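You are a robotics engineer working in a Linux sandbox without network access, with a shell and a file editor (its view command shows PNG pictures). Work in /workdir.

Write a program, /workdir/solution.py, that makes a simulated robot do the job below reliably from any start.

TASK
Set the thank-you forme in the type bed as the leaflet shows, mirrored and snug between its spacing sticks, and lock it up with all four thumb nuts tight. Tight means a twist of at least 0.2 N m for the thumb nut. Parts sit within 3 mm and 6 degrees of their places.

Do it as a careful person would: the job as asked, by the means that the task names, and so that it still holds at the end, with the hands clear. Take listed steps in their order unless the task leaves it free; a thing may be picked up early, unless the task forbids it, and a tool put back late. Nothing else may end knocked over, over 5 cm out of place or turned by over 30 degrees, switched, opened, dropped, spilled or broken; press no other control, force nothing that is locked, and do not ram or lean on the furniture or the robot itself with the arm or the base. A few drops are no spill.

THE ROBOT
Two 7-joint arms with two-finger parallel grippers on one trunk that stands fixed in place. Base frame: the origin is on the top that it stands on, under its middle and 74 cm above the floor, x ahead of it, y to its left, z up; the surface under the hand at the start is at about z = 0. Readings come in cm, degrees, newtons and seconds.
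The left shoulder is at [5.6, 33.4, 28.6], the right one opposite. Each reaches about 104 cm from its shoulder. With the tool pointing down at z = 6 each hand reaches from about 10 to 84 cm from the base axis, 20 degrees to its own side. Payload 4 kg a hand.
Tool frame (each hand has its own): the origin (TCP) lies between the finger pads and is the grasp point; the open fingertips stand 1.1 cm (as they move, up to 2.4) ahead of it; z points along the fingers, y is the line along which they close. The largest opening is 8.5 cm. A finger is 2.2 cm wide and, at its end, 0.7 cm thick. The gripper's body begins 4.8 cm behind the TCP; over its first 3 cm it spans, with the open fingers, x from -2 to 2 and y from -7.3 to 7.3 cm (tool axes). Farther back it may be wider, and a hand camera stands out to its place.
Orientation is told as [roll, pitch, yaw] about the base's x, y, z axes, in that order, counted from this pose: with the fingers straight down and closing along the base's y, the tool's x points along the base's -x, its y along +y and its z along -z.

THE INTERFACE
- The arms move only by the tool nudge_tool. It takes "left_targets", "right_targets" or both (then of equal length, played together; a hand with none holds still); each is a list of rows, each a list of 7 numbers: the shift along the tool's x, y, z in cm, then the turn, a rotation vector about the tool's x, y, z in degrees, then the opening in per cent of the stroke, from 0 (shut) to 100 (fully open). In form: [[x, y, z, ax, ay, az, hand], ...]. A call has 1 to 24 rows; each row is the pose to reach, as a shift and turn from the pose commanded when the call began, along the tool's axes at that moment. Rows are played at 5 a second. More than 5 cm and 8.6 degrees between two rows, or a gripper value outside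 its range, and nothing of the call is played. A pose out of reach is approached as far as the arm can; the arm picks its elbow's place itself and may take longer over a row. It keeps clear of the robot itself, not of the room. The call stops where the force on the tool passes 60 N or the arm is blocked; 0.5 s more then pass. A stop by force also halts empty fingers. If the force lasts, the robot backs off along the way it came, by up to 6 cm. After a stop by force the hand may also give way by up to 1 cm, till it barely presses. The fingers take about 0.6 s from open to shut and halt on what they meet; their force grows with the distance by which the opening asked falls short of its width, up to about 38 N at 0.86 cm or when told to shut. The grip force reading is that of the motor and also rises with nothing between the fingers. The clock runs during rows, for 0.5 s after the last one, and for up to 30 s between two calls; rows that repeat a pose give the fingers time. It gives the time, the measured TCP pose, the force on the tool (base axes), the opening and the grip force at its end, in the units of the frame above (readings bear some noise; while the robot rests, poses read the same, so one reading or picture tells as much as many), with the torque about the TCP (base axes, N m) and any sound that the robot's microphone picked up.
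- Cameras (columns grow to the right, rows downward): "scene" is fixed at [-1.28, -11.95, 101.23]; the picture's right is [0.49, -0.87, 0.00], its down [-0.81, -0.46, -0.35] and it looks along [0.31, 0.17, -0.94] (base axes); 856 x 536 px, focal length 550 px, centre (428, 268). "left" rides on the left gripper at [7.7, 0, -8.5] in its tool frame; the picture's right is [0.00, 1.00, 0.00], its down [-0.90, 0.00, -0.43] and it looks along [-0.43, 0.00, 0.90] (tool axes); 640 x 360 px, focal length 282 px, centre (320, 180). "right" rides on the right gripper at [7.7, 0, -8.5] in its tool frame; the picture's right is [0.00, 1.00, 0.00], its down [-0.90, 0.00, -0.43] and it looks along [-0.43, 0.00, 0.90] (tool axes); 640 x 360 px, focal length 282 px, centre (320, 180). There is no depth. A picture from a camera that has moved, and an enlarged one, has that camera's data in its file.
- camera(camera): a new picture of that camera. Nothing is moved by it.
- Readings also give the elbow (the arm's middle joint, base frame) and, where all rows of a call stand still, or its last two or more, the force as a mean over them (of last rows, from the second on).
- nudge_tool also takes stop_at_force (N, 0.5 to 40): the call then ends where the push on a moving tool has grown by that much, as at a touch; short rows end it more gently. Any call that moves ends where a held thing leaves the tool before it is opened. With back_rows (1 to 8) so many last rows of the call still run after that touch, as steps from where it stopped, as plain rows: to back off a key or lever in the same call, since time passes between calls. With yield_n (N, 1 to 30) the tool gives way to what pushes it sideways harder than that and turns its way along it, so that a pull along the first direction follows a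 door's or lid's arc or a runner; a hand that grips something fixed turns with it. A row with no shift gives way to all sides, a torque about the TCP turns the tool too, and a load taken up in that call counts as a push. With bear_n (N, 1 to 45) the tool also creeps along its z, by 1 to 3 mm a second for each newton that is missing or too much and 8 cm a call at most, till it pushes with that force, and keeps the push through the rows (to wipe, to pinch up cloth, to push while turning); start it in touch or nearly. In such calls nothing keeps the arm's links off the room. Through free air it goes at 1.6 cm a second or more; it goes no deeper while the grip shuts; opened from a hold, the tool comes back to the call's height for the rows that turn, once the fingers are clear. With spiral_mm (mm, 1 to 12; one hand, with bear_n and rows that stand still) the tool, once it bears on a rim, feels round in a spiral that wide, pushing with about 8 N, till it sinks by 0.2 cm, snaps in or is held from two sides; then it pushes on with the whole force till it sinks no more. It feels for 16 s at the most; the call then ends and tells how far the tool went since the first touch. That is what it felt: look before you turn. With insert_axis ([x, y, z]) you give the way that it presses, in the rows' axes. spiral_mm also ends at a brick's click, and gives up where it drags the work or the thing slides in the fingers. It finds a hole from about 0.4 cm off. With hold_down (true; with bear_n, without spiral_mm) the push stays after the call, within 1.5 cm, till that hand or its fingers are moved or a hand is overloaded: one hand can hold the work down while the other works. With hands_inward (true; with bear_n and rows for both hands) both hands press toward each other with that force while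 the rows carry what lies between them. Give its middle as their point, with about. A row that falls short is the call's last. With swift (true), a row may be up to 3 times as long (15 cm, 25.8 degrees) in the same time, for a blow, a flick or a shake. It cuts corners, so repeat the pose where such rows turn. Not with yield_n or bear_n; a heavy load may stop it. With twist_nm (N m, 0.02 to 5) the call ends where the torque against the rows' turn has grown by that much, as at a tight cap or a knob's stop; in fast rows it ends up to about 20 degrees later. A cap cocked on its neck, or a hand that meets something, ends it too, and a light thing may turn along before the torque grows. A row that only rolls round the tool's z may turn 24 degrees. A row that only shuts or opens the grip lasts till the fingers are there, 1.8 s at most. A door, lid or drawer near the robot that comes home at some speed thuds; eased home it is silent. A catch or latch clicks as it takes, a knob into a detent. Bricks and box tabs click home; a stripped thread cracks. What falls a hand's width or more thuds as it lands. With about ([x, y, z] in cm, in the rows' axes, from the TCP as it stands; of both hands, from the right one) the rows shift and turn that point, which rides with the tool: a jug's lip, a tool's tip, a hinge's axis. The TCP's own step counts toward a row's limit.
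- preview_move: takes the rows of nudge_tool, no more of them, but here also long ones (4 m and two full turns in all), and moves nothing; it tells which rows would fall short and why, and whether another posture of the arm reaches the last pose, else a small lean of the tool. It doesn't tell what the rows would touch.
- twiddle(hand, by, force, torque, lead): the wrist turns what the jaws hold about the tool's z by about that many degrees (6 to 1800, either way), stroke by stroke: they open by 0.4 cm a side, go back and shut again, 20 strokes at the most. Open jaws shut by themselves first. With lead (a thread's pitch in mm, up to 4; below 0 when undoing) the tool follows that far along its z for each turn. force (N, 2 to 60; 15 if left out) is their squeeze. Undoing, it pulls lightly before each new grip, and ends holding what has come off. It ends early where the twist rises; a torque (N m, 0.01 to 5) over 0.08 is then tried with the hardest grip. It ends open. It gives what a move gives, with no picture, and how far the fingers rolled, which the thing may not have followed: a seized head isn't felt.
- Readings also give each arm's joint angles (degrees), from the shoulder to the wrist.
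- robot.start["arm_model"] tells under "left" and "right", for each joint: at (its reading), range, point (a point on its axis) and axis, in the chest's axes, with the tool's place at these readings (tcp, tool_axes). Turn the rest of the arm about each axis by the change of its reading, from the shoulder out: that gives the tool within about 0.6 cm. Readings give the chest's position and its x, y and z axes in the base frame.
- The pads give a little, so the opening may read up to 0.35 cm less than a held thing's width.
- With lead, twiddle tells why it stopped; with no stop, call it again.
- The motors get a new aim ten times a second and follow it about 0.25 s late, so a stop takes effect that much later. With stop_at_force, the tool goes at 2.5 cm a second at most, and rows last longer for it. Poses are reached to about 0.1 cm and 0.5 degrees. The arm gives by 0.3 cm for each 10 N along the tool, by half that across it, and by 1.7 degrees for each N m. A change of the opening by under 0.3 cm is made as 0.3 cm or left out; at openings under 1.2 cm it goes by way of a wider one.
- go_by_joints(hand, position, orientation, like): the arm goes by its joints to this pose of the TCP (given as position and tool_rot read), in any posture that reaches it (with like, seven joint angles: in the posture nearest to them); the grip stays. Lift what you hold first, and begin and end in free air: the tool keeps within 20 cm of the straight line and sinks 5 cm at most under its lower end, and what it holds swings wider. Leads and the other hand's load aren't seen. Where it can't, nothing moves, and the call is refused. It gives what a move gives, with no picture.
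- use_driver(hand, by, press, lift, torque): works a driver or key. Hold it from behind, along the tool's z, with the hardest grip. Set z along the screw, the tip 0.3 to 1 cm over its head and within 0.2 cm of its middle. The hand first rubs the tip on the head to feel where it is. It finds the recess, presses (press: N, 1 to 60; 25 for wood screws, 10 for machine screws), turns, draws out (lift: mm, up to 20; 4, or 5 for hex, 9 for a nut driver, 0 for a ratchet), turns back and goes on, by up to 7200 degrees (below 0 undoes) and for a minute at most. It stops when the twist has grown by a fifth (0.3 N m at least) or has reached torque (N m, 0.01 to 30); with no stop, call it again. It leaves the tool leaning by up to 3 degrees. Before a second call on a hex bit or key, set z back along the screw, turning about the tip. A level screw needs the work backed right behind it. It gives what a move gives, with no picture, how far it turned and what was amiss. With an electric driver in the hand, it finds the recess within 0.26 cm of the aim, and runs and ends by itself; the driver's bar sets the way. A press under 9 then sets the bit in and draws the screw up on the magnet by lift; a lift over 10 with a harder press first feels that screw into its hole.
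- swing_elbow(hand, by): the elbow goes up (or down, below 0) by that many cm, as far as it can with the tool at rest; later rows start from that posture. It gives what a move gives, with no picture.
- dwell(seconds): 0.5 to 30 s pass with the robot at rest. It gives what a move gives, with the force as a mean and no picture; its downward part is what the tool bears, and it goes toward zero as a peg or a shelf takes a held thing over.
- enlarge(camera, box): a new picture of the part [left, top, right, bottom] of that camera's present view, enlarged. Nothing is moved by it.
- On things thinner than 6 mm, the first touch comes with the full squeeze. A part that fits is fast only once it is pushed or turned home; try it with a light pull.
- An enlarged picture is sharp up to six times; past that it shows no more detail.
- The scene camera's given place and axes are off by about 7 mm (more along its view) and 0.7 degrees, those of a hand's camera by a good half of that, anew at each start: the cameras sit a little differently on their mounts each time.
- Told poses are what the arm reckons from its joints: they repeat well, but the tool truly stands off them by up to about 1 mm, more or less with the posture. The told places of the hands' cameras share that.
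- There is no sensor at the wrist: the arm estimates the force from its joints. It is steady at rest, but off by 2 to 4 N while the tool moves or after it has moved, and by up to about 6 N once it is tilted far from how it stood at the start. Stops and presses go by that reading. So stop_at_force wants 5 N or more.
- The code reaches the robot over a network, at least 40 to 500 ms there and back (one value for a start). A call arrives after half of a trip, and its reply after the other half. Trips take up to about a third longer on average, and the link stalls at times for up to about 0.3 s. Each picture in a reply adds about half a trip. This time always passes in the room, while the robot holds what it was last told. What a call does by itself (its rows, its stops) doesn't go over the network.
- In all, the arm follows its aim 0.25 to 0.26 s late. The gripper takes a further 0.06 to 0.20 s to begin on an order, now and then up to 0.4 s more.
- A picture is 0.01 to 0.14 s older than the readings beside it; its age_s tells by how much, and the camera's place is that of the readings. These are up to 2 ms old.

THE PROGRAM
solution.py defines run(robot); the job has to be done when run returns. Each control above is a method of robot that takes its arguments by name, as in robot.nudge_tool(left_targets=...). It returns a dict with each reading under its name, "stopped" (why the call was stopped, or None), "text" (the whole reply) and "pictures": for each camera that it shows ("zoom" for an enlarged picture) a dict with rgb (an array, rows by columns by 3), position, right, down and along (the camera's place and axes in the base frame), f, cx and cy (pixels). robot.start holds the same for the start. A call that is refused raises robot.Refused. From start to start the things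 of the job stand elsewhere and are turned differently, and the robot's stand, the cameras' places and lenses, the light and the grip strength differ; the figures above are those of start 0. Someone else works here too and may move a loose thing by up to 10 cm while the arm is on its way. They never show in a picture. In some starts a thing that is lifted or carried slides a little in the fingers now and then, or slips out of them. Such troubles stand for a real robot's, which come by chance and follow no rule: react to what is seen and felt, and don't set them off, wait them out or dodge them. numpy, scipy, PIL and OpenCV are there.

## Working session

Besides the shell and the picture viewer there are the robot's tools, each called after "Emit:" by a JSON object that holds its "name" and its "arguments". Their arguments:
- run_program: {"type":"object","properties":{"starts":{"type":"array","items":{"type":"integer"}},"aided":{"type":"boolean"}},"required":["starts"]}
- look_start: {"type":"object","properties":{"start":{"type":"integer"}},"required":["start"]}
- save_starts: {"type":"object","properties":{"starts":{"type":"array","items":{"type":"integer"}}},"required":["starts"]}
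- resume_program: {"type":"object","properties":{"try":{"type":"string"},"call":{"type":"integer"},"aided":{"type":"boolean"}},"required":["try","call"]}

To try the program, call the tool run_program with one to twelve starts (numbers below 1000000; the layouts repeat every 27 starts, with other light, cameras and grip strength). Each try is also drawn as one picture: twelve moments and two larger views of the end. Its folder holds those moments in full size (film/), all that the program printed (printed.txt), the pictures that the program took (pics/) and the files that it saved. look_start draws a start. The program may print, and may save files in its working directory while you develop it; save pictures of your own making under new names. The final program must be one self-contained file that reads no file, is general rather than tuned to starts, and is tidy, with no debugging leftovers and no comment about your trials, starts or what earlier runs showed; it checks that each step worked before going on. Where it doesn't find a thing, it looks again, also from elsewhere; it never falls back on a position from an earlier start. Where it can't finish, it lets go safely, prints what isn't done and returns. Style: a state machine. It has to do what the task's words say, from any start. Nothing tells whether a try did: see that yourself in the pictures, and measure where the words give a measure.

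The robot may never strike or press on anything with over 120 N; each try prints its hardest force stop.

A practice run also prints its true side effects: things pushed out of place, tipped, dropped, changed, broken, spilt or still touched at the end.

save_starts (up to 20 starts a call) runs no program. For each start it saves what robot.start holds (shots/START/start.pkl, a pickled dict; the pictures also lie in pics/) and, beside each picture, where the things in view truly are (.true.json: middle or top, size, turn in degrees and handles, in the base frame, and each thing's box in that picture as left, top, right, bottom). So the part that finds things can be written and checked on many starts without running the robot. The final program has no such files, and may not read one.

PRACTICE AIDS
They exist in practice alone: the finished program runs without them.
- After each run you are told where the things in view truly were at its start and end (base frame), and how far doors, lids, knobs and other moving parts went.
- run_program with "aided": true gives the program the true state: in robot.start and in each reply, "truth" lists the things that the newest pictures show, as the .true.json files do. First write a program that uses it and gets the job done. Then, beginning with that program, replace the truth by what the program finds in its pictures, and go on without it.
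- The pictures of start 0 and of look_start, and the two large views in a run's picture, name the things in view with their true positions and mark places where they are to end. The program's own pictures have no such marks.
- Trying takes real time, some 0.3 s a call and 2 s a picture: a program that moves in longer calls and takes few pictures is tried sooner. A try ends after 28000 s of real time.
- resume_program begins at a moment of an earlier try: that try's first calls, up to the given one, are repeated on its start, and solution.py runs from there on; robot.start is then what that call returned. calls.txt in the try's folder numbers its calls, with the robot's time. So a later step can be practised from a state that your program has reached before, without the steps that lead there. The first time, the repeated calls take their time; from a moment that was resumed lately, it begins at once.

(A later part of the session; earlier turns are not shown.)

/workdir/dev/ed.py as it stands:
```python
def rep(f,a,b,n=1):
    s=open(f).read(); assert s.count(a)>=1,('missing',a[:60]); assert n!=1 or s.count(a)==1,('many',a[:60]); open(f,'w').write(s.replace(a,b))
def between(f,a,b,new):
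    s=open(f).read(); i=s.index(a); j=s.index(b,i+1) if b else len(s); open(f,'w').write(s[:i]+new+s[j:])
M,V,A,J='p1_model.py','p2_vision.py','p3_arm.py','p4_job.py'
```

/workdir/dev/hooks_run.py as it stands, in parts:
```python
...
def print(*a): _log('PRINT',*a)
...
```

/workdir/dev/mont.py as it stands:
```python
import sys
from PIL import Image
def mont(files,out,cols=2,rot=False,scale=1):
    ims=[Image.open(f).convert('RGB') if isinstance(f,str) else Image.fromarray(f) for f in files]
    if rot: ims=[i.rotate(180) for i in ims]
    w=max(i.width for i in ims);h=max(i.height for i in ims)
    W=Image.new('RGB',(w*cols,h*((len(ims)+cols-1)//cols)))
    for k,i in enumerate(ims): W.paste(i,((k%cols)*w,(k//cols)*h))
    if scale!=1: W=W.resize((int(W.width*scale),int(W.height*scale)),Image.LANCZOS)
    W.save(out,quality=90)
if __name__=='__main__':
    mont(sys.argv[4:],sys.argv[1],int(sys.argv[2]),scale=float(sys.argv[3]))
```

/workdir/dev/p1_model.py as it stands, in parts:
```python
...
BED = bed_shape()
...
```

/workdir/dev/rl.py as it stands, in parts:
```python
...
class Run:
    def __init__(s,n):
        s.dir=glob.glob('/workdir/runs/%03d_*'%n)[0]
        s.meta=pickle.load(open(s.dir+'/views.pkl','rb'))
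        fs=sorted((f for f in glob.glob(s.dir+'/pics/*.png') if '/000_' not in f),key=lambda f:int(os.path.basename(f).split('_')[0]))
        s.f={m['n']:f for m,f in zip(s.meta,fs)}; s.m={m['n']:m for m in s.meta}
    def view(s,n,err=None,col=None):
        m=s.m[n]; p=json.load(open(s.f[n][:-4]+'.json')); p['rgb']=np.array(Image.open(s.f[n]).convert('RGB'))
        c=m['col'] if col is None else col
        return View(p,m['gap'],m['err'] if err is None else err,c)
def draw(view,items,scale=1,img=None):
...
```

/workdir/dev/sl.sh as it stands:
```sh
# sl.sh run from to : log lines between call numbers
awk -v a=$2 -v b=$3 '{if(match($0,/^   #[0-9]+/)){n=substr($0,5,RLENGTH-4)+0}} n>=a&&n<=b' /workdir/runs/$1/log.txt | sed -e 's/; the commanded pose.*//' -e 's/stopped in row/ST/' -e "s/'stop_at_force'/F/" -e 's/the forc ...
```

```bash
cd /workdir/runs; S="sh ../dev/sl.sh"; $S 012_start5 27 36; grep '^ bed' 012_start*/log.txt | cut -c1-220| sed 's/, dtype=float32//g'; echo; $S 012_start6 76 82; echo; $S 012_start6 174 180; grep -h 'twidd' 012_start[0-3]/log.txt | sed -e "s/{'by[^}]*}//" | cut -c1-200 | head -24
```

```text
   #27 nudge l n10  [37.53,27.42,11.07] [0.3,-0.1,88.9] [1.5,-0.4,1.9] 8.53 q [-30 125  36  61] t51  
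   #28 look left f309
   #29 nudge l n10  [51.57,19.65,21.02] [-0.1,0.0,33.8] [1.4,-1.9,-0.9] 8.53 q [-46  88  68 107] t54  
   #30 swing l n0 {'by': 30} [51.56,19.66,21.04] [-0.2,0.0,33.8] [-0.2,0.0,0.2] 8.53 q [-12  89  64 125] t56  
   #31 look left f414
  fit calibrate bed [0.02, -0.02, 0.0, -0.0, 0.0, 0.07, 0.0, 0.03, 0.43, -0.36, 0.16, -0.06] q0.85
 bed (44.62 13.92 0.00 y45.0 t0.0) ([0.0, 0.03, 0.43, -0.36, 0.16, -0.06], array([ 0.12,  0.  , -0.21], dtype=float32)) ([-0.08, 0.34, -0.35, -0.45, -0.05, 0.1], array([ 0.12,  0.  , -0.24],
STATE survey  #31 real 30
   #32 nudge l n9  [63.31,47.33,24.15] [3.7,11.5,30.5] [0.3,0.1,-0.6] 8.53 q [ -8  33 104 162] t60  
   #33 look left f333
   #34 look left f1284
   #35 look left f1300
   #36 look left f1115
012_start0/log.txt: bed (46.67 -3.61 0.00 y90.0 t0.0) ([0.05, 0.27, 0.59, -0.05, 0.19, -0.08], array([ 0.11,  0.  , -0.25])) ([0.13, 0.3, -0.16, -0.04, -0.32, -0.09], array([ 0.14,  0.  , -0.26], dtype=flo
012_start1/log.txt: bed (37.70 6.84 0.00 y45.3 t0.0) ([0.24, -0.24, 0.32, -0.1, -0.17, -0.72], array([ 0.06,  0.  , -0.18])) ([-0.13, -0.04, 0.68, -0.06, -0.1, 0.29], array([ 0.05,  0.  , -0.2 ], dtype=flo
012_start2/log.txt: bed (40.99 10.39 0.00 y45.0 t0.0) ([-0.43, -0.39, 0.55, -0.3, 0.05, 0.01], array([ 0.04,  0.  , -0.18])) ([0.14, 0.28, -0.98, 0.1, 0.18, 0.21], array([ 0.12,  0.  , -0.27], dtype=float3
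012_start3/log.txt: bed (41.05 17.46 0.00 y45.0 t0.0) ([0.13, -0.13, -0.47, 0.04, -0.07, 0.08], array([ 0.13,  0.  , -0.23])) ([0.15, 0.15, -0.08, -0.1, 0.01, 0.09], array([ 0.11,  0.  , -0.22], dtype=floa
012_start4/log.txt: bed (41.69 -8.60 0.00 y90.1 t0.0) ([-0.23, -0.16, -0.07, 0.12, -0.01, 0.14], array([ 0.11,  0.  , -0.23])) ([-0.16, 0.01, 0.49, 0.42, -0.05, 0.21], array([ 0.1 ,  0.  , -0.23], dtype=fl
012_start4/log.txt: bed (41.69 -8.60 0.00 y90.0 t0.0) ([-0.17, -0.17, -0.06, 0.11, -0.12, 0.23], array([ 0.11,  0.  , -0.23])) ([-0.03, 0.01, 0.5, 0.48, -0.28, 0.34], array([ 0.1 ,  0.  , -0.22], dtype=flo
012_start5/log.txt: bed (44.62 13.92 0.00 y45.0 t0.0) ([0.0, 0.03, 0.43, -0.36, 0.16, -0.06], array([ 0.12,  0.  , -0.21])) ([-0.08, 0.34, -0.35, -0.45, -0.05, 0.1], array([ 0.12,  0.  , -0.24], dtype=floa
012_start6/log.txt: bed (44.65 6.81 0.00 y45.0 t0.0) ([-0.1, -0.35, 0.61, -0.37, -0.33, -0.02], array([ 0.14,  0.  , -0.24])) ([-0.09, -0.54, 0.09, -0.23, -0.39, 0.27], array([ 0.12,  0.  , -0.23], dtype=f
012_start7/log.txt: bed (48.23 17.50 0.00 y45.1 t0.0) ([0.22, -0.1, 0.87, -0.14, 0.15, 0.07], array([ 0.1 ,  0.  , -0.22])) ([-0.01, -0.22, -0.07, -0.72, 0.42, 0.11], array([ 0.12,  0.  , -0.23], dtype=flo

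   #76 nudge l n22  [44.88,11.7,7.35] [-0.1,-0.1,-162.2] [-0.2,0.3,-1.6] 1.18 q [ 12 106  40 -36] t104  
    H [0.15, -0.05, 2.05] tilt 0 at [45.0, 11.8, 5.3] F 40.1
   #77 nudge l n6  [47.85,12.93,7.38] [0.1,0.1,-134.8] [0.0,0.5,-0.8] 1.18 q [ 20 102  43 -55] t105  
    H [0.08, -0.02, 2.08] tilt 0 at [47.9, 13.0, 5.3] F 39.8
   #78 look left f297
  fit measure_hold spacing stick [0.04, 0.03, 0.18, -0.01, -0.71, 0.18] q0.91
  fit measure_hold spacing stick [0.09, 0.03, 0.0, 0.0, 0.01, 0.14] q0.85
 hold True spacing stick (47.93 12.96 5.32 y-134.9 t0.1) q0.00 ~spacing d(0.03 -0.04 0.02) y-180 tilt0
STATE put_down spacing stick 1 #78 real 86
   #79 nudge l n12 {F: 6} [47.73,12.91,3.74] [0.1,0.1,-134.8] [0.3,0.6,-0.5] 1.18 q [ 18 103  38 -54] t109  
    H [0.11, -0.02, 2.04] tilt 0 at [47.8, 13.0, 1.7] F 39.6
   #80 nudge l n3  [47.62,13.03,3.7] [0.0,0.1,-134.7] [-1.5,1.7,0.9] 1.85 q [ 18 103  38 -53] t110  
   #81 nudge l n8  [47.69,12.93,11.77] [0.1,0.1,-134.8] [0.4,-0.2,-1.4] 1.89 q [ 21 100  49 -57] t112  
STATE choose spacing stick 1 #81 real 90
STATE push_stick spacing stick 1 #81 real 90
   #82 nudge l n3  [48.1,12.52,11.71] [0.1,0.1,-134.8] [-0.2,1.1,-1.0] 3.96 q [ 21  99  50 -57] t114  

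   #174 look left f985
   #175 look left f930
   #176 look left f1054
   #177 look left f1014
   #178 look left f1100
   #179 look left f969
 case (55.83 46.95 -0.01 y45.4 t0.0) found ['A', 'E', 'K', 'N', 'O', 'R', 'U', 'Y', 'b nut', 'b nut', 'b nut', 'b nut', 'heart', 'heart', 'k bar', 'k bar']
  thing A (47.47 45.03 1.65 y48.6 t0.0) q0.90 ~a type d(0.07 -0.07 -0.05) y-0 tilt0
STATE choose A in line 1 #179 real 191
 plan left put_down cost 0 w3.4 open 3.9 (47.47 45.03 3.57 y48.6 t0.0) -> (46.29 14.67 2.15 y45.0 t0.0)
STATE pick A in line 1 #179 real 191
   #180 nudge l n5  [47.53,45.07,11.57] [0.4,0.0,-131.4] [0.0,-0.7,-0.9] 3.89 q [ 21 106  46 -18] t261  
   #466 twidd r n0  [44.61,13.13,5.58] [0.1,0.0,40.7] [0.2,-1.4,1.4] 3.85 q [  35   71   62 -168] t876  {'fingers rolled': 920.0, 'strokes': 6}
   #467 twidd r n0  [44.63,13.15,5.51] [-0.4,0.2,40.6] [-0.8,-1.2,0.0] 3.85 q [  35   70   63 -169] t948  {'fingers rolled': 900.0, 'strokes': 6}
   #468 twidd r n0  [44.6,13.12,5.46] [0.1,-0.1,-156.8] [0.8,-2.1,0.2] 3.74 q [ -4  69  57 -29] t997 the twist at the wrist rose to the torque asked for {'fingers rolled': 372.0, 'strokes': 5}
   #451 twidd r n0  [47.93,20.25,5.43] [0.3,-0.3,65.6] [0.8,1.4,-0.2] 3.77 q [  24   45   72 -156] t843  {'fingers rolled': 880.0, 'strokes': 6}
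   #452 twidd r n0  [47.87,20.2,5.09] [-0.7,-0.2,65.6] [0.7,-0.1,0.5] 3.77 q [  25   46   72 -156] t915  {'fingers rolled': 900.0, 'strokes': 6}
   #453 twidd r n0  [47.9,20.25,4.82] [0.3,0.4,-155.9] [-0.7,1.5,-0.6] 3.77 q [ -2  45  70 -29] t965 the twist at the wrist rose to the torque asked for {'fingers rolled': 373.0, 'strokes': 5}
   #475 twidd r n0  [43.42,24.78,5.4] [0.3,-0.1,74.8] [-0.8,1.0,-0.1] 3.77 q [  20   40   75 -155] t1062  {'fingers rolled': 870.0, 'strokes': 6}
   #476 twidd r n0  [43.38,24.74,5.01] [0.2,-0.2,74.5] [0.7,0.5,-0.4] 3.77 q [  21   41   74 -154] t1136  {'fingers rolled': 900.0, 'strokes': 6}
   #477 twidd r n0  [43.39,24.77,4.72] [-0.1,0.1,-60.8] [1.1,1.8,-0.5] 3.77 q [-16  39  74  56] t1224  {'fingers rolled': 667.0, 'strokes': 9}
   #478 twidd r n0  [43.4,24.81,4.71] [-0.1,-0.3,-71.8] [0.2,0.3,-0.3] 3.77 q [-14  39  74  46] t1312  {'fingers rolled': 535.0, 'strokes': 10}
   #479 twidd r n0  [43.5,24.75,4.73] [0.2,-0.5,164.2] [0.4,2.2,-0.9] 3.77 q [  6  39  74 -70] t1377  {'fingers rolled': 458.0, 'strokes': 8}
   #486 twidd r n0  [43.43,24.77,5.59] [0.5,0.0,-171.1] [0.2,1.3,-0.5] 3.81 q [  2  39  75 -48] t1424 the twist at the wrist rose to the torque asked for {'fingers rolled': 150.0, 'strokes': 5}
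   #519 twidd r n0  [34.3,23.88,5.37] [-0.1,-0.6,64.5] [-0.1,0.8,-0.1] 3.81 q [  28   62   64 -164] t1541  {'fingers rolled': 910.0, 'strokes': 6}
   #520 twidd r n0  [34.26,23.86,5.19] [-0.9,-1.0,64.7] [-0.3,1.7,-0.2] 3.81 q [  30   62   64 -163] t1612  {'fingers rolled': 900.0, 'strokes': 6}
   #521 twidd r n0  [34.28,23.85,5.06] [0.3,1.3,-129.7] [-1.3,1.8,-0.9] 3.77 q [ -8  62  60 -18] t1680 the twist at the wrist rose to the torque asked for {'fingers rolled': 554.0, 'strokes': 6}
   #555 twidd r n0  [29.82,19.35,5.44] [1.0,0.1,55.1] [0.9,2.0,-1.3] 3.84 q [  33   78   58 -168] t1802  {'fingers rolled': 920.0, 'strokes': 6}
   #556 twidd r n0  [29.75,19.31,5.17] [0.2,-0.1,54.7] [1.2,1.1,-0.8] 3.81 q [  34   78   58 -168] t1874  {'fingers rolled': 900.0, 'strokes': 6}
   #557 twidd r n0  [29.7,19.3,5.14] [0.0,-0.4,-138.3] [-0.3,1.3,-1.2] 3.81 q [ -7  76  53 -28] t1926 the twist at the wrist rose to the torque asked for {'fingers rolled': 367.0, 'strokes': 5}
   #456 twidd l n0  [51.47,23.77,5.34] [0.8,0.0,-45.6] [0.7,-0.9,-0.6] 3.75 q [-52 101  53 170] t998  {'fingers rolled': 930.0, 'strokes': 6}
   #457 twidd l n0  [51.46,23.83,5.12] [-0.3,-0.3,-46.2] [2.0,-0.7,-0.6] 3.75 q [-55 101  55 170] t1069  {'fingers rolled': 900.0, 'strokes': 6}
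   #458 twidd l n0  [51.48,23.82,5.05] [0.0,0.5,24.5] [0.9,-2.7,1.2] 3.75 q [-39 100  47 110] t1109 the twist at the wrist rose to the torque asked for {'fingers rolled': 312.0, 'strokes': 4}
   #482 twidd l n0  [46.93,28.29,5.48] [0.3,-0.2,-45.2] [2.3,-0.9,0.9] 3.81 q [-56 111  51 168] t1215  {'fingers rolled': 930.0, 'strokes': 6}
   #483 twidd l n0  [46.97,28.32,5.24] [-0.8,-0.3,-45.2] [0.2,-1.4,-0.5] 3.81 q [-58 111  52 168] t1287  {'fingers rolled': 900.0, 'strokes': 6}
   #484 twidd l n0  [46.93,28.33,5.12] [0.4,0.7,89.3] [-1.6,-3.6,-0.2] 3.81 q [-25 111  36  60] t1336 the twist at the wrist rose to the torque asked for {'fingers rolled': 322.0, 'strokes': 5}
```

```bash
cd /workdir/runs; S="sh ../dev/sl.sh"; $S 012_start4 471 548 | grep -vE 'look [lr]|fit (look|meas)' | awk '/STATE pick side/{s=1} /#533/{s=0} !s' | cut -c1-170; echo; $S 012_start6 181 184; grep -B6 -m1 'PRINT' 012_start4/log.txt | cut -c1-200; grep -B4 -m1 'PRINT' 012_start5/log.txt| cut -c1-200
```

```text
   #471 nudge l n8  [36.28,20.32,21.53] [0.3,0.1,149.8] [1.6,-0.7,-3.5] 8.52 q [-13 114  56   5] t769  
   #473 nudge l n11  [10.76,-4.25,19.94] [-1.4,11.9,89.9] [0.5,0.2,-0.2] 8.52 q [-39 119  40  -6] t772  
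 case (28.74 31.52 -0.00 y88.8 t0.0) found ['E', 'R', 'b nut', 'b nut', 'b nut', 'b nut', 'k bar', 'k bar', 'stick']
  thing spacing stick (31.91 -2.03 1.70 y90.0 t0.0) q0.98 ~spacing d(0.01 -0.03 -0.00) y0 tilt0
STATE choose spacing stick 3 #474 real 585
STATE push_stick spacing stick 3 #474 real 585
   #475 nudge l n7  [30.99,-2.01,11.88] [0.1,-0.2,90.1] [0.0,-1.4,-2.0] 4.04 q [-30 104  48  16] t775  
 seen spacing stick (31.80 -2.02 1.70 y89.9 t0.0) q0.98 ~spacing d(-0.10 -0.02 -0.00) y-0 tilt0
   #477 nudge l n3  [30.96,-2.01,11.89] [0.1,-0.2,90.0] [0.1,-1.4,-2.0] 0.0 q [-30 104  48  16] t776  
   #478 nudge l n5  [29.96,-2.06,6.9] [-0.1,0.1,90.0] [-0.6,0.7,1.2] 0.0 q [-26 109  39  11] t778  
   #479 nudge l n10 {F: 6} [30.02,-2.07,3.81] [-0.1,0.1,90.0] [1.6,0.3,0.8] 0.0 q [-24 110  35   9] t780  
   #480 nudge l n4 {F: 8} [30.13,-2.12,3.87] [0.7,-0.3,89.9] [-5.3,0.8,2.2] 0.0 q [-24 109  36  10] t782  
   #481 nudge l n6  [30.44,-2.07,6.86] [-0.4,0.1,89.9] [0.4,-0.2,-1.0] 0.0 q [-26 108  39  12] t784  
   #482 nudge l n7  [31.26,6.05,6.88] [-0.4,0.1,89.9] [0.7,-2.3,-0.5] 0.0 q [-26 119  33  17] t786  
   #483 nudge l n10 {F: 6} [31.27,6.11,3.92] [0.0,-0.3,90.2] [0.7,-0.6,-0.1] 0.0 q [-23 120  29  15] t788  
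   #484 nudge l n5 {F: 8} [31.36,5.52,3.86] [0.4,-0.2,90.3] [3.3,3.8,-0.4] 0.0 q [-23 119  29  15] t790  
   #485 nudge l n6  [31.31,5.99,6.83] [-0.3,0.6,89.8] [-0.4,0.9,-2.3] 0.0 q [-26 119  32  18] t791  
   #486 nudge l n6  [31.8,-2.12,11.81] [0.4,-0.2,89.8] [-1.7,0.7,-0.1] 4.0 q [-30 103  48  17] t793  
STATE check spacing stick 3 #486 real 605
  fit check spacing stick [0.06, 0.01, -0.0, -0.0, 0.0, -0.0] q0.48
 checked [0.06, 0.01, -0.0, -0.0, 0.0, -0.0] True False
STATE choose side lock bar #488 real 605
 plan left lay_bar cost 0 w5.0 open 6.4 (9.02 -18.11 2.79 y74.1 t0.0) -> (36.34 7.00 3.46 y0.0 t0.0)
   #533 nudge r n11 {F: 8} [51.84,-33.44,2.71] [-0.1,0.0,166.3] [-0.7,0.6,1.6] 6.4 q [  6 104  34  -6] t865  
   #534 nudge r n3  [51.85,-33.45,2.72] [-0.1,0.0,166.3] [-1.0,0.3,1.0] 5.0 q [  6 104  34  -6] t866  
    H [0.04, -0.06, 2.02] tilt 0 at [51.9, -33.4, 0.7] F 28.0
STATE carry foot lock bar #534 real 663
   #535 nudge r n6  [51.95,-33.43,7.39] [-0.1,0.0,166.3] [-1.5,-0.1,-2.0] 5.0 q [  7 102  41  -7] t868  
    H [-0.06, -0.01, 2.09] tilt 0 at [51.9, -33.4, 5.3] F 27.9
   #536 nudge r n18  [28.71,-2.07,7.34] [0.1,0.2,90.2] [1.3,0.1,-1.3] 5.0 q [  31  117   37 -116] t872  
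    H [0.02, 0.11, 2.04] tilt 0 at [28.6, -2.1, 5.3] F 27.4
 hold True lock bar (28.71 -2.08 5.25 y90.2 t0.2) q0.00 ~lock ba d(0.11 0.02 -0.05) y0 tilt0
STATE lay_bar foot lock bar #537 real 670
   #539 nudge r n4 {F: 8} [28.81,-2.12,6.6] [0.1,0.2,89.7] [-0.3,0.1,0.2] 5.0 q [  30  118   36 -116] t874  
    H [-0.03, 0.11, 2.1] tilt 0 at [28.7, -2.1, 4.5] F 28.0
   #540 nudge r n9 {F: 8} [28.73,-2.13,5.7] [-0.2,-0.1,89.7] [-0.8,0.3,-0.9] 5.0 q [  29  119   34 -115] t876  
    H [-0.03, 0.04, 2.1] tilt 0 at [28.7, -2.1, 3.6] F 28.1
   #541 nudge r n8 {F: 8} [28.74,-2.09,5.13] [-0.3,-0.1,89.7] [-2.0,1.2,0.5] 5.0 q [  28  119   33 -114] t878 ST 6 (right hand): touch
    H [0.01, 0.05, 2.13] tilt 0 at [28.7, -2.1, 3.0] F 28.0
   #542 nudge r n3  [28.74,-2.1,5.13] [0.1,-0.5,89.7] [-0.7,0.8,-0.2] 5.44 q [  28  119   32 -114] t880  
   #543 nudge r n6  [28.73,-2.15,13.1] [0.1,-0.5,89.7] [-1.0,0.3,-0.6] 5.44 q [  36  115   45 -122] t881  
STATE check foot lock bar #543 real 680
  fit check lock bar [0.19, -0.02, 0.0, -0.0, -0.0, -0.05] q0.38
 checked [0.19, -0.02, 0.0, -0.0, -0.0, -0.05] False False
STATE search foot lock bar #545 real 681
   #546 nudge r n5  [28.73,-6.25,21.57] [0.1,0.1,90.2] [-1.5,1.0,-1.9] 8.52 q [  41  112   58 -127] t883  
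   #548 nudge r n5  [36.95,-0.02,21.5] [-0.2,0.0,89.7] [-0.8,-0.7,0.7] 8.52 q [  39   94   65 -120] t885  

   #181 nudge l n5  [47.43,45.0,6.59] [0.0,0.0,-131.3] [-0.4,-0.4,-0.1] 3.89 q [ 19 109  38 -16] t262  
   #182 look left f757
 seen A (47.48 45.00 1.67 y48.8 t0.0) q0.89 ~a type d(0.08 -0.10 -0.03) y-0 tilt0
   #183 nudge l n11 {F: 8} [47.52,44.95,4.5] [0.1,0.0,-131.3] [-1.0,0.1,-0.2] 3.89 q [ 17 109  35 -15] t265 ST 9 (left hand): touch
PRINT pick: the fingers met something on their way down
STATE recover A in line 1 #183 real 195
   #184 nudge l n6  [47.53,45.01,11.0] [0.0,0.1,-131.3] [0.1,-0.8,-0.4] 3.89 q [ 21 106  45 -18] t267  
   #68 look left f282
   #69 nudge l n22  [31.75,39.1,21.15] [3.7,-0.4,-165.0] [0.3,-2.0,1.4] 8.52 q [-101  123   57   24] t92  
   #70 nudge l n10  [17.51,56.68,20.41] [0.7,-0.9,-115.9] [1.9,-0.2,-1.8] 8.52 q [-90 124  60  35] t95  
   #71 swing l n0 {'by': 30} [17.54,56.68,20.41] [0.6,-0.9,-115.9] [1.9,-0.3,-1.8] 8.52 q [-90 124  60  35] t96  
   #72 nudge l n3  [17.47,56.74,20.4] [0.6,-0.9,-116.0] [1.2,-0.8,-1.2] 8.52 q [-88 124  61  38] t96  
   #73 swing l n0 {'by': 30} [17.48,56.73,20.4] [0.7,-0.9,-116.0] [1.2,-0.9,-1.2] 8.52 q [-88 124  61  38] t97  
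PRINT survey: the arm fell short
   #63 look left f289
   #64 nudge l n22  [-3.29,9.82,25.55] [0.0,0.2,-23.8] [0.6,0.9,-0.7] 8.53 q [-51 120  64 100] t98  
   #65 nudge l n3  [-5.0,9.04,25.53] [-0.1,0.2,-30.0] [2.0,-1.7,-2.4] 8.53 q [-54 118  63 100] t100  
   #66 look left f290
PRINT survey: there is no clear way for the arm
```

```bash
cd /workdir/dev && sed -i "s/def __init__(s,n):/def __init__(s,n,st='*'):/; s/%03d_\*'%n/%03d_start%s'%(n,st)/" rl.py && python3 -c "
from rl import *
r=Run(12,4); r6=Run(12,6); r0=Run(12,0)
for n in (476,487,538,544): print(n,[(t['centre'],t['yaw'],t['tilt']) for t in r.m[n]['truth'] if 'stick' in t['name'] or 'bar' in t['name']])
ims=[r.f[n] for n in (476,488,538,544)]+[r6.f[182],draw(r0.view(483),[(BED,r0.m[483]['bed'])])]
mont(ims,'/workdir/v/a.png',2)"
```

```text
476 [([31.9, -2.0, 1.7], -90.0, 0), ([36.5, -2.1, 1.7], -90.0, 0), ([41.1, -2.1, 1.7], -90.0, 0), ([9.0, -18.1, 0.7], -106.0, 0), ([55.0, -38.8, 0.7], 8.0, 1)]
487 [([31.0, -2.1, 1.7], -90.0, 0), ([36.5, -2.1, 1.7], -90.0, 0), ([41.1, -2.1, 1.7], -90.0, 0), ([9.0, -18.1, 0.7], -106.0, 0), ([55.0, -38.8, 0.7], 8.0, 1)]
538 [([31.0, -2.1, 1.7], -90.0, 0), ([36.5, -2.1, 1.7], -90.0, 0), ([41.1, -2.1, 1.7], -90.0, 0), ([36.4, 7.0, 1.7], -180.0, 0), ([28.6, -2.1, 5.3], -90.0, 0)]
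544 [([31.0, -2.1, 1.7], -90.0, 0), ([36.5, -2.1, 1.7], -90.0, 0), ([41.1, -2.1, 1.7], -90.0, 0), ([36.4, 7.0, 1.7], -180.0, 0), ([28.6, -2.1, 2.8], -90.0, 7)]
```

View /workdir/v/a.png

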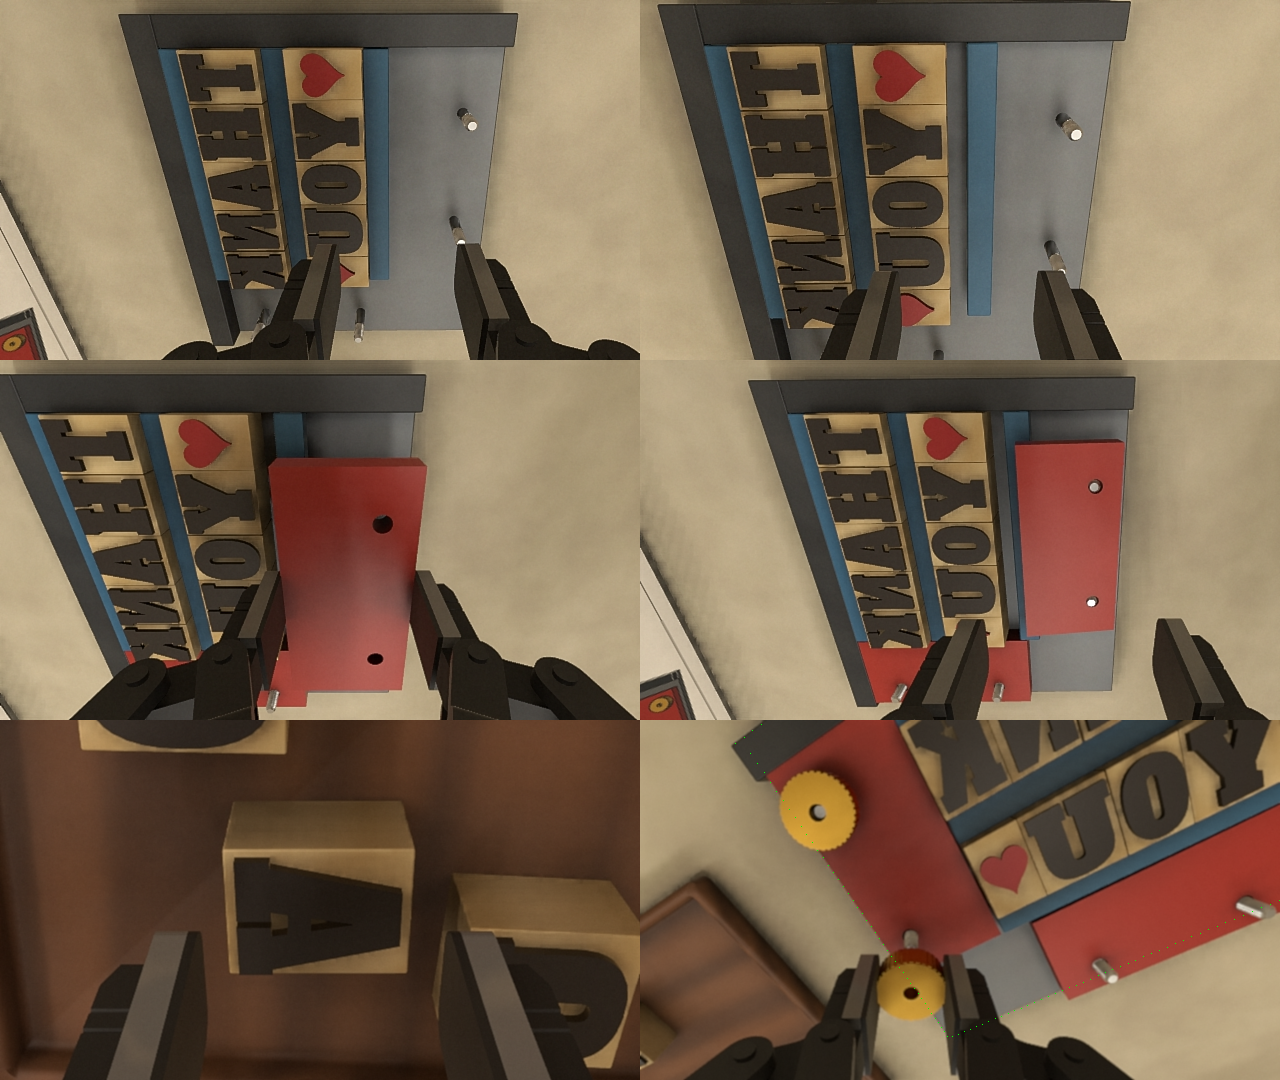

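```bash
cd /workdir/dev && wc -l p*.py *.sh hooks*.py ed.py rl.py && cat p1_model.py
```

```text
  275 p1_model.py
  244 p2_vision.py
  232 p3_arm.py
  579 p4_job.py
    3 mk.sh
    2 sl.sh
   37 hooks.py
   60 hooks_run.py
   11 hooks_survey.py
    5 ed.py
   34 rl.py
 1482 total
"""Sets the thank-you forme in the type bed and locks it up.

The hand cameras are calibrated on the bed. The parts are then found by colour and glyph and
put in one by one in the leaflet's order. Lengths are in cm, angles in degrees, and poses are
4 x 4 matrices. The bed's frame lies on the table under the inner corner of its two fences,
with x along the lines of type and y from the head of the forme to its foot.
"""
from dataclasses import dataclass
from itertools import islice, product

import cv2
import numpy as np
from numpy.linalg import inv, norm
from scipy.ndimage import gaussian_filter1d
from scipy.spatial.transform import Rotation


class Trouble(Exception):
    """A step did not go as planned."""


# ---------------------------------------------------------------- poses

def shift(x=0.0, y=0.0, z=0.0):
    pose = np.eye(4)
    pose[:3, 3] = x, y, z
    return pose


def turn(x=0.0, y=0.0, z=0.0):
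    pose = np.eye(4)
    pose[:3, :3] = cv2.Rodrigues(np.radians([float(x), float(y), float(z)]))[0]
    return pose


def motion(six):
    return shift(*six[:3]) @ turn(*six[3:6])


def between(a, b):
    """The shift and rotation vector from pose a to pose b, in a's axes."""
    step = inv(a) @ b
    return np.r_[step[:3, 3], Rotation.from_matrix(step[:3, :3]).as_rotvec(degrees=True)]


def apply(pose, points):
    return np.asarray(points, float) @ pose[:3, :3].T + pose[:3, 3]


def heading(vector):
    return np.degrees(np.arctan2(vector[1], vector[0]))


def wrap(angle):
    return (angle + 180) % 360 - 180


def apart(a, b):
    """The level distance between two poses."""
    return norm(a[:2, 3] - b[:2, 3])


def box_distance(points, pose, size):
    """Signed distances of points from a box."""
    out = np.abs(apply(inv(pose), points)) - np.asarray(size) / 2
    return norm(np.maximum(out, 0), axis=-1) + np.minimum(out.max(axis=-1), 0)


# ---------------------------------------------------------------- the parts

PLATE_Z, FENCE_Z, STUD_Z, CASE_Z = 1.0, 2.19, 3.5, 0.5
BED_X, BED_Y, FENCE = 18.6, 16.085, 1.385
BED_MIDDLE = np.array([(BED_X - FENCE) / 2, (BED_Y - FENCE) / 2, PLATE_Z])
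STUDS = [(16.81, 2.1), (16.81, 8.5), (9.71, 14.26), (3.31, 14.26)]
BAR_HOLES = [(-3.2, 1.2), (3.2, 1.2)]
SORT_DEPTH, SORT_HEIGHT, RELIEF = 3.4, 2.3, 0.3
LINES = [["T", "H", "A", "N", "K"], ["heart", "Y", "O", "U", "heart"]]

# Each sort's width, and its glyph's outline and counter as x,y pairs in tenths of a millimetre.
GLYPHS = {
    "T": (2.3, "-99,-149 99,-149 99,-60 56,-60 56,-91 38,-91 38,89 55,89 55,149 -55,149 -55,89 "
               "-38,89 -38,-91 -56,-91 -56,-60 -99,-60"),
    "H": (2.8, "-123,-149 -8,-149 -8,-89 -23,-89 -23,-27 23,-27 23,-89 8,-89 8,-149 123,-149 "
               "123,-89 108,-89 108,89 123,89 123,149 8,149 8,89 23,89 23,23 -23,23 -23,89 -8,89 "
               "-8,149 -123,149 -123,89 -108,89 -108,-89 -123,-89"),
    "A": (2.7, "-54,-149 55,-149 106,89 119,89 119,149 1,149 1,89 19,89 14,53 -31,53 -36,89 "
               "-17,89 -17,149 -119,149 -119,89 -106,89|-9,-66 -24,13 7,13"),
    "N": (2.5, "-108,-149 -24,-149 43,12 43,-89 32,-89 32,-149 108,-149 108,-89 95,-89 95,149 "
               "31,149 -43,-30 -43,89 -32,89 -32,149 -108,149 -108,89 -96,89 -96,-89 -108,-89"),
    "K": (2.6, "-113,-149 -7,-149 -7,-89 -20,-89 -20,-32 25,-89 9,-89 9,-149 113,-149 113,-89 "
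               "99,-89 51,-32 101,89 113,89 113,149 39,149 -7,28 -20,45 -20,89 -7,89 -7,149 "
               "-113,149 -113,89 -99,89 -99,-89 -113,-89"),
    "Y": (2.95, "-131,-149 2,-149 2,-89 -9,-89 14,-32 36,-89 26,-89 26,-149 131,-149 131,-89 "
                "117,-89 49,46 49,89 66,89 66,149 -65,149 -65,89 -48,89 -48,46 -118,-89 -131,-89"),
    "O": (2.4, "0,-150 32,-145 60,-131 82,-104 96,-68 103,-24 103,24 96,68 82,104 60,131 32,145 "
               "0,150 -32,145 -60,131 -82,104 -96,68 -103,24 -103,-24 -96,-68 -82,-104 -60,-131 "
               "-32,-145|0,-85 -14,-79 -20,-62 -20,62 -14,79 0,85 14,79 20,62 20,-62 14,-79"),
    "U": (3.25, "-146,-149 -3,-149 -3,-89 -18,-89 -18,68 -10,82 6,86 22,82 30,68 30,-89 14,-89 "
                "14,-149 146,-149 146,-89 127,-89 126,56 114,97 94,123 57,142 0,149 -50,143 "
                "-90,125 -113,97 -126,56 -127,-89 -146,-89"),
    "E": (2.2, "-93,-149 92,-149 92,-37 33,-37 33,-92 -3,-92 -3,-24 22,-24 22,17 -3,17 -3,87 "
               "33,87 33,28 92,28 92,149 -93,149 -93,89 -80,89 -80,-89 -93,-89"),
    "R": (3.05, "-136,-149 47,-149 78,-141 104,-121 119,-89 120,-48 109,-15 80,10 106,21 118,49 "
                "119,89 135,89 135,149 26,149 23,38 11,24 -19,20 -19,89 3,89 3,149 -136,149 "
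                "-136,89 -119,89 -119,-89 -136,-89|-20,-91 -20,-24 8,-24 22,-36 22,-80 10,-91"),
    "heart": (2.15, "0,-66 19,-87 42,-95 65,-89 83,-73 92,-44 89,-22 78,-1 17,64 0,96 -17,64 "
                    "-78,-1 -89,-22 -92,-44 -83,-73 -65,-89 -42,-95 -19,-87"),
}

# Weights on log R, G, B whose sum falls on leaving a surface of that colour.
RED, BLUE, BRASS = (1, -1, 0), (-1, 0, 1), (0, 1, -1)
WOOD, DARK, STEEL = (-0.3, 1.6, -1), (0, -1, 0), (-1, 0, 1)


def rectangle(x, y):
    return np.array([(-x, -y), (x, -y), (x, y), (-x, y)]) / 2


def circle(radius, centre=(0, 0), corners=20):
    angles = np.arange(corners) * 2 * np.pi / corners
    return np.c_[np.cos(angles), np.sin(angles)] * radius / np.cos(np.pi / corners) + centre


def edge(a, b, face, other_face, outward, contrast, pitch):
    """Sample rows of an edge that shows when just one of its two faces is toward the camera."""
    a, b = np.array(a, float), np.array(b, float)
    count = max(1, round(norm(b - a) / pitch))
    return [(a + (b - a) * (k + 0.5) / count, (b - a) / norm(b - a), face, other_face, outward,
             contrast) for k in range(count)]


def walls(outline):
    """The ends and the outward normal of each side of an anticlockwise outline."""
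    return [(a, b, np.array([b[1] - a[1], a[0] - b[0], 0]) / norm(b - a))
            for a, b in zip(outline, np.roll(outline, -1, axis=0))]


def prism(outline, low, high, contrast, pitch, uprights=True):
    """The edges that can make up the silhouette of an extruded outline."""
    up = np.array([0, 0, 1.0])
    rows, sides = [], walls(outline)
    for k, (a, b, wall) in enumerate(sides):
        rows += edge((*a, high), (*b, high), up, wall, wall + up, contrast, pitch)
        rows += edge((*a, low), (*b, low), -up, wall, wall - up, contrast, pitch)
        if uprights:
            before = sides[k - 1][2]
            rows += edge((*a, low), (*a, high), before, wall, before + wall, contrast, pitch)
    return rows


def hole(centre, radius, z):
    return [row for a, b, wall in walls(circle(radius, centre))
            for row in edge((*a, z), (*b, z), (0, 0, z), (0, 0, 0), wall, (-1, 0, 0), 1)]


@dataclass(eq=False)
class Shape:
    name: str
    kind: str
    size: np.ndarray
    edges: np.ndarray
    glyph: tuple = ()

    def __post_init__(self):
        self.size, self.edges = np.array(self.size, float), np.array(self.edges, float)
        self.corners = np.array(list(product((-0.5, 0.5), repeat=3))) * self.size


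def sort_shape(name):
    width, text = GLYPHS[name]
    glyph = tuple(np.array([pair.split(",") for pair in ring.split()], float) / 100
                  for ring in text.split("|"))
    top = SORT_HEIGHT / 2
    rows = prism(rectangle(width, SORT_DEPTH), -top, top - RELIEF, WOOD, 0.25)
    for ring in glyph:
        rows += prism(ring, top - RELIEF, top, RED if name == "heart" else DARK, 0.15, False)
    return Shape(name, "sort", (width, SORT_DEPTH, SORT_HEIGHT), rows, glyph)


def bed_shape():
    size = np.array([BED_X + FENCE, BED_Y + FENCE, 2 * PLATE_Z])
    rows = []
    for a, b, wall in walls(rectangle(*size[:2]) + BED_MIDDLE[:2]):
        z = FENCE_Z if wall.sum() < 0 else PLATE_Z
        rows += edge((*a, z), (*b, z), (0, 0, 1), (0, 0, 0), wall, STEEL, 0.4)
    return Shape("bed", "bed", size, rows)


BED = bed_shape()
SORTS = {name: sort_shape(name) for name in GLYPHS}
STICK = Shape("spacing stick", "stick", (13, 1.2, 1.4),
              prism(rectangle(13, 1.2), -0.7, 0.7, BLUE, 0.15))
BAR = Shape("lock bar", "bar", (10.4, 5, 1.3),
            prism(rectangle(10.4, 5), -0.65, 0.65, RED, 0.3)
            + [row for centre in BAR_HOLES for row in hole(centre, 0.33, 0.65)])
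NUT = Shape("thumb nut", "nut", (2.5, 2.5, 1.6),
            prism(circle(1.265, corners=48), -0.26, 0.78, BRASS, 0.3) + hole((0, 0), 0.283, 0.8))
CASE = Shape("type case", "case", (26.4, 23.4, 2 * CASE_Z), prism(rectangle(26.4, 23.4), 0, 1.3, RED, 0.6))

# The fences and studs as boxes in the bed's frame.
BED_BOXES = [(shift(BED_MIDDLE[0], -FENCE / 2), (BED.size[0], FENCE, 2 * FENCE_Z)),
             (shift(-FENCE / 2, BED_MIDDLE[1]), (FENCE, BED.size[1], 2 * FENCE_Z)),
             *((shift(*stud), (0.6, 0.6, 2 * STUD_Z)) for stud in STUDS)]
CASE_BOXES = [(shift(), CASE.size), *((shift(x), (0.6, 23.4, 2.8)) for x in (-12.9, 12.9)),
              *((shift(0, y), (26.4, 0.6, 2.8)) for y in (-11.4, 11.4))]


@dataclass(eq=False)
class Thing:
    shape: Shape
    pose: np.ndarray
    quality: float = 0.0


@dataclass(eq=False)
class Slot:
    """A part's place in the bed's frame."""
    label: str
    shape: Shape
    pose: np.ndarray
    filled: bool = False
    tight: bool = False
    tries: int = 0

    @property
    def done(self):
        return self.filled and (self.tight or self.shape is not NUT)


def leaflet_slots():
    """The places of all parts, in the order of the leaflet's steps."""
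    slots, y = [], 0.0
    for number, line in enumerate(LINES + [[]], 1):
        slots.append(Slot(f"spacing stick {number}", STICK,
                          shift(*(STICK.size / 2 + (0, y, PLATE_Z)))))
        x, y = 0.0, y + STICK.size[1]
        for name in line:
            shape = SORTS[name]
            slots.append(Slot(f"{name} in line {number}", shape,
                              shift(*(shape.size / 2 + (x, y, PLATE_Z)))))
            x += shape.size[0]
        y += SORT_DEPTH
    for label, studs, yaw in (("side", STUDS[:2], -90), ("foot", STUDS[2:], 0)):
        over_studs = shift(*np.mean(studs, axis=0), PLATE_Z + BAR.size[2] / 2)
        slots.append(Slot(f"{label} lock bar", BAR,
                          over_studs @ turn(z=yaw) @ shift(y=-BAR_HOLES[0][1])))
    for number, stud in enumerate(STUDS, 1):
        slots.append(Slot(f"thumb nut {number}", NUT,
                          shift(*stud, PLATE_Z + BAR.size[2] + NUT.size[2] / 2)))
    return slots


# ---------------------------------------------------------------- the hand

DOWN = turn(y=180)
CAMERA = shift(7.7, 0, -8.5) @ turn(y=-25.5) @ turn(z=90)
PICTURE, FOCAL = np.array([640, 360]), 282
STROKE = 8.5


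def fingertip(gap):
    """How far the fingertips stand ahead of the TCP at this opening."""
    return np.sqrt(5.75 ** 2 - (gap / 2 - 0.55) ** 2) - 3.32


def finger_hulls(gap):
    """Corner points of the convex pieces of both fingers, in the tool's frame."""
    y, z = gap / 2, fingertip(gap)
    pieces = [[(1.1, y, z), (1.1, y + 0.75, z), (1.1, y, z - 3.8), (1.1, y + 0.75, z - 3.8)],
              [(0.8, y + 0.7, z - 1.6), (1.4, y, z - 3.8), (1.4, y + 2.6, z - 3.8)],
              [(2, y, z - 3.8), (2, y + 2.8, z - 3.8), (2, 0, -6), (2, 7.3, -6)]]
    return [np.array([(front * x, side * y, z) for x, y, z in piece for front in (-1, 1)])
            for piece in pieces for side in (-1, 1)]
```

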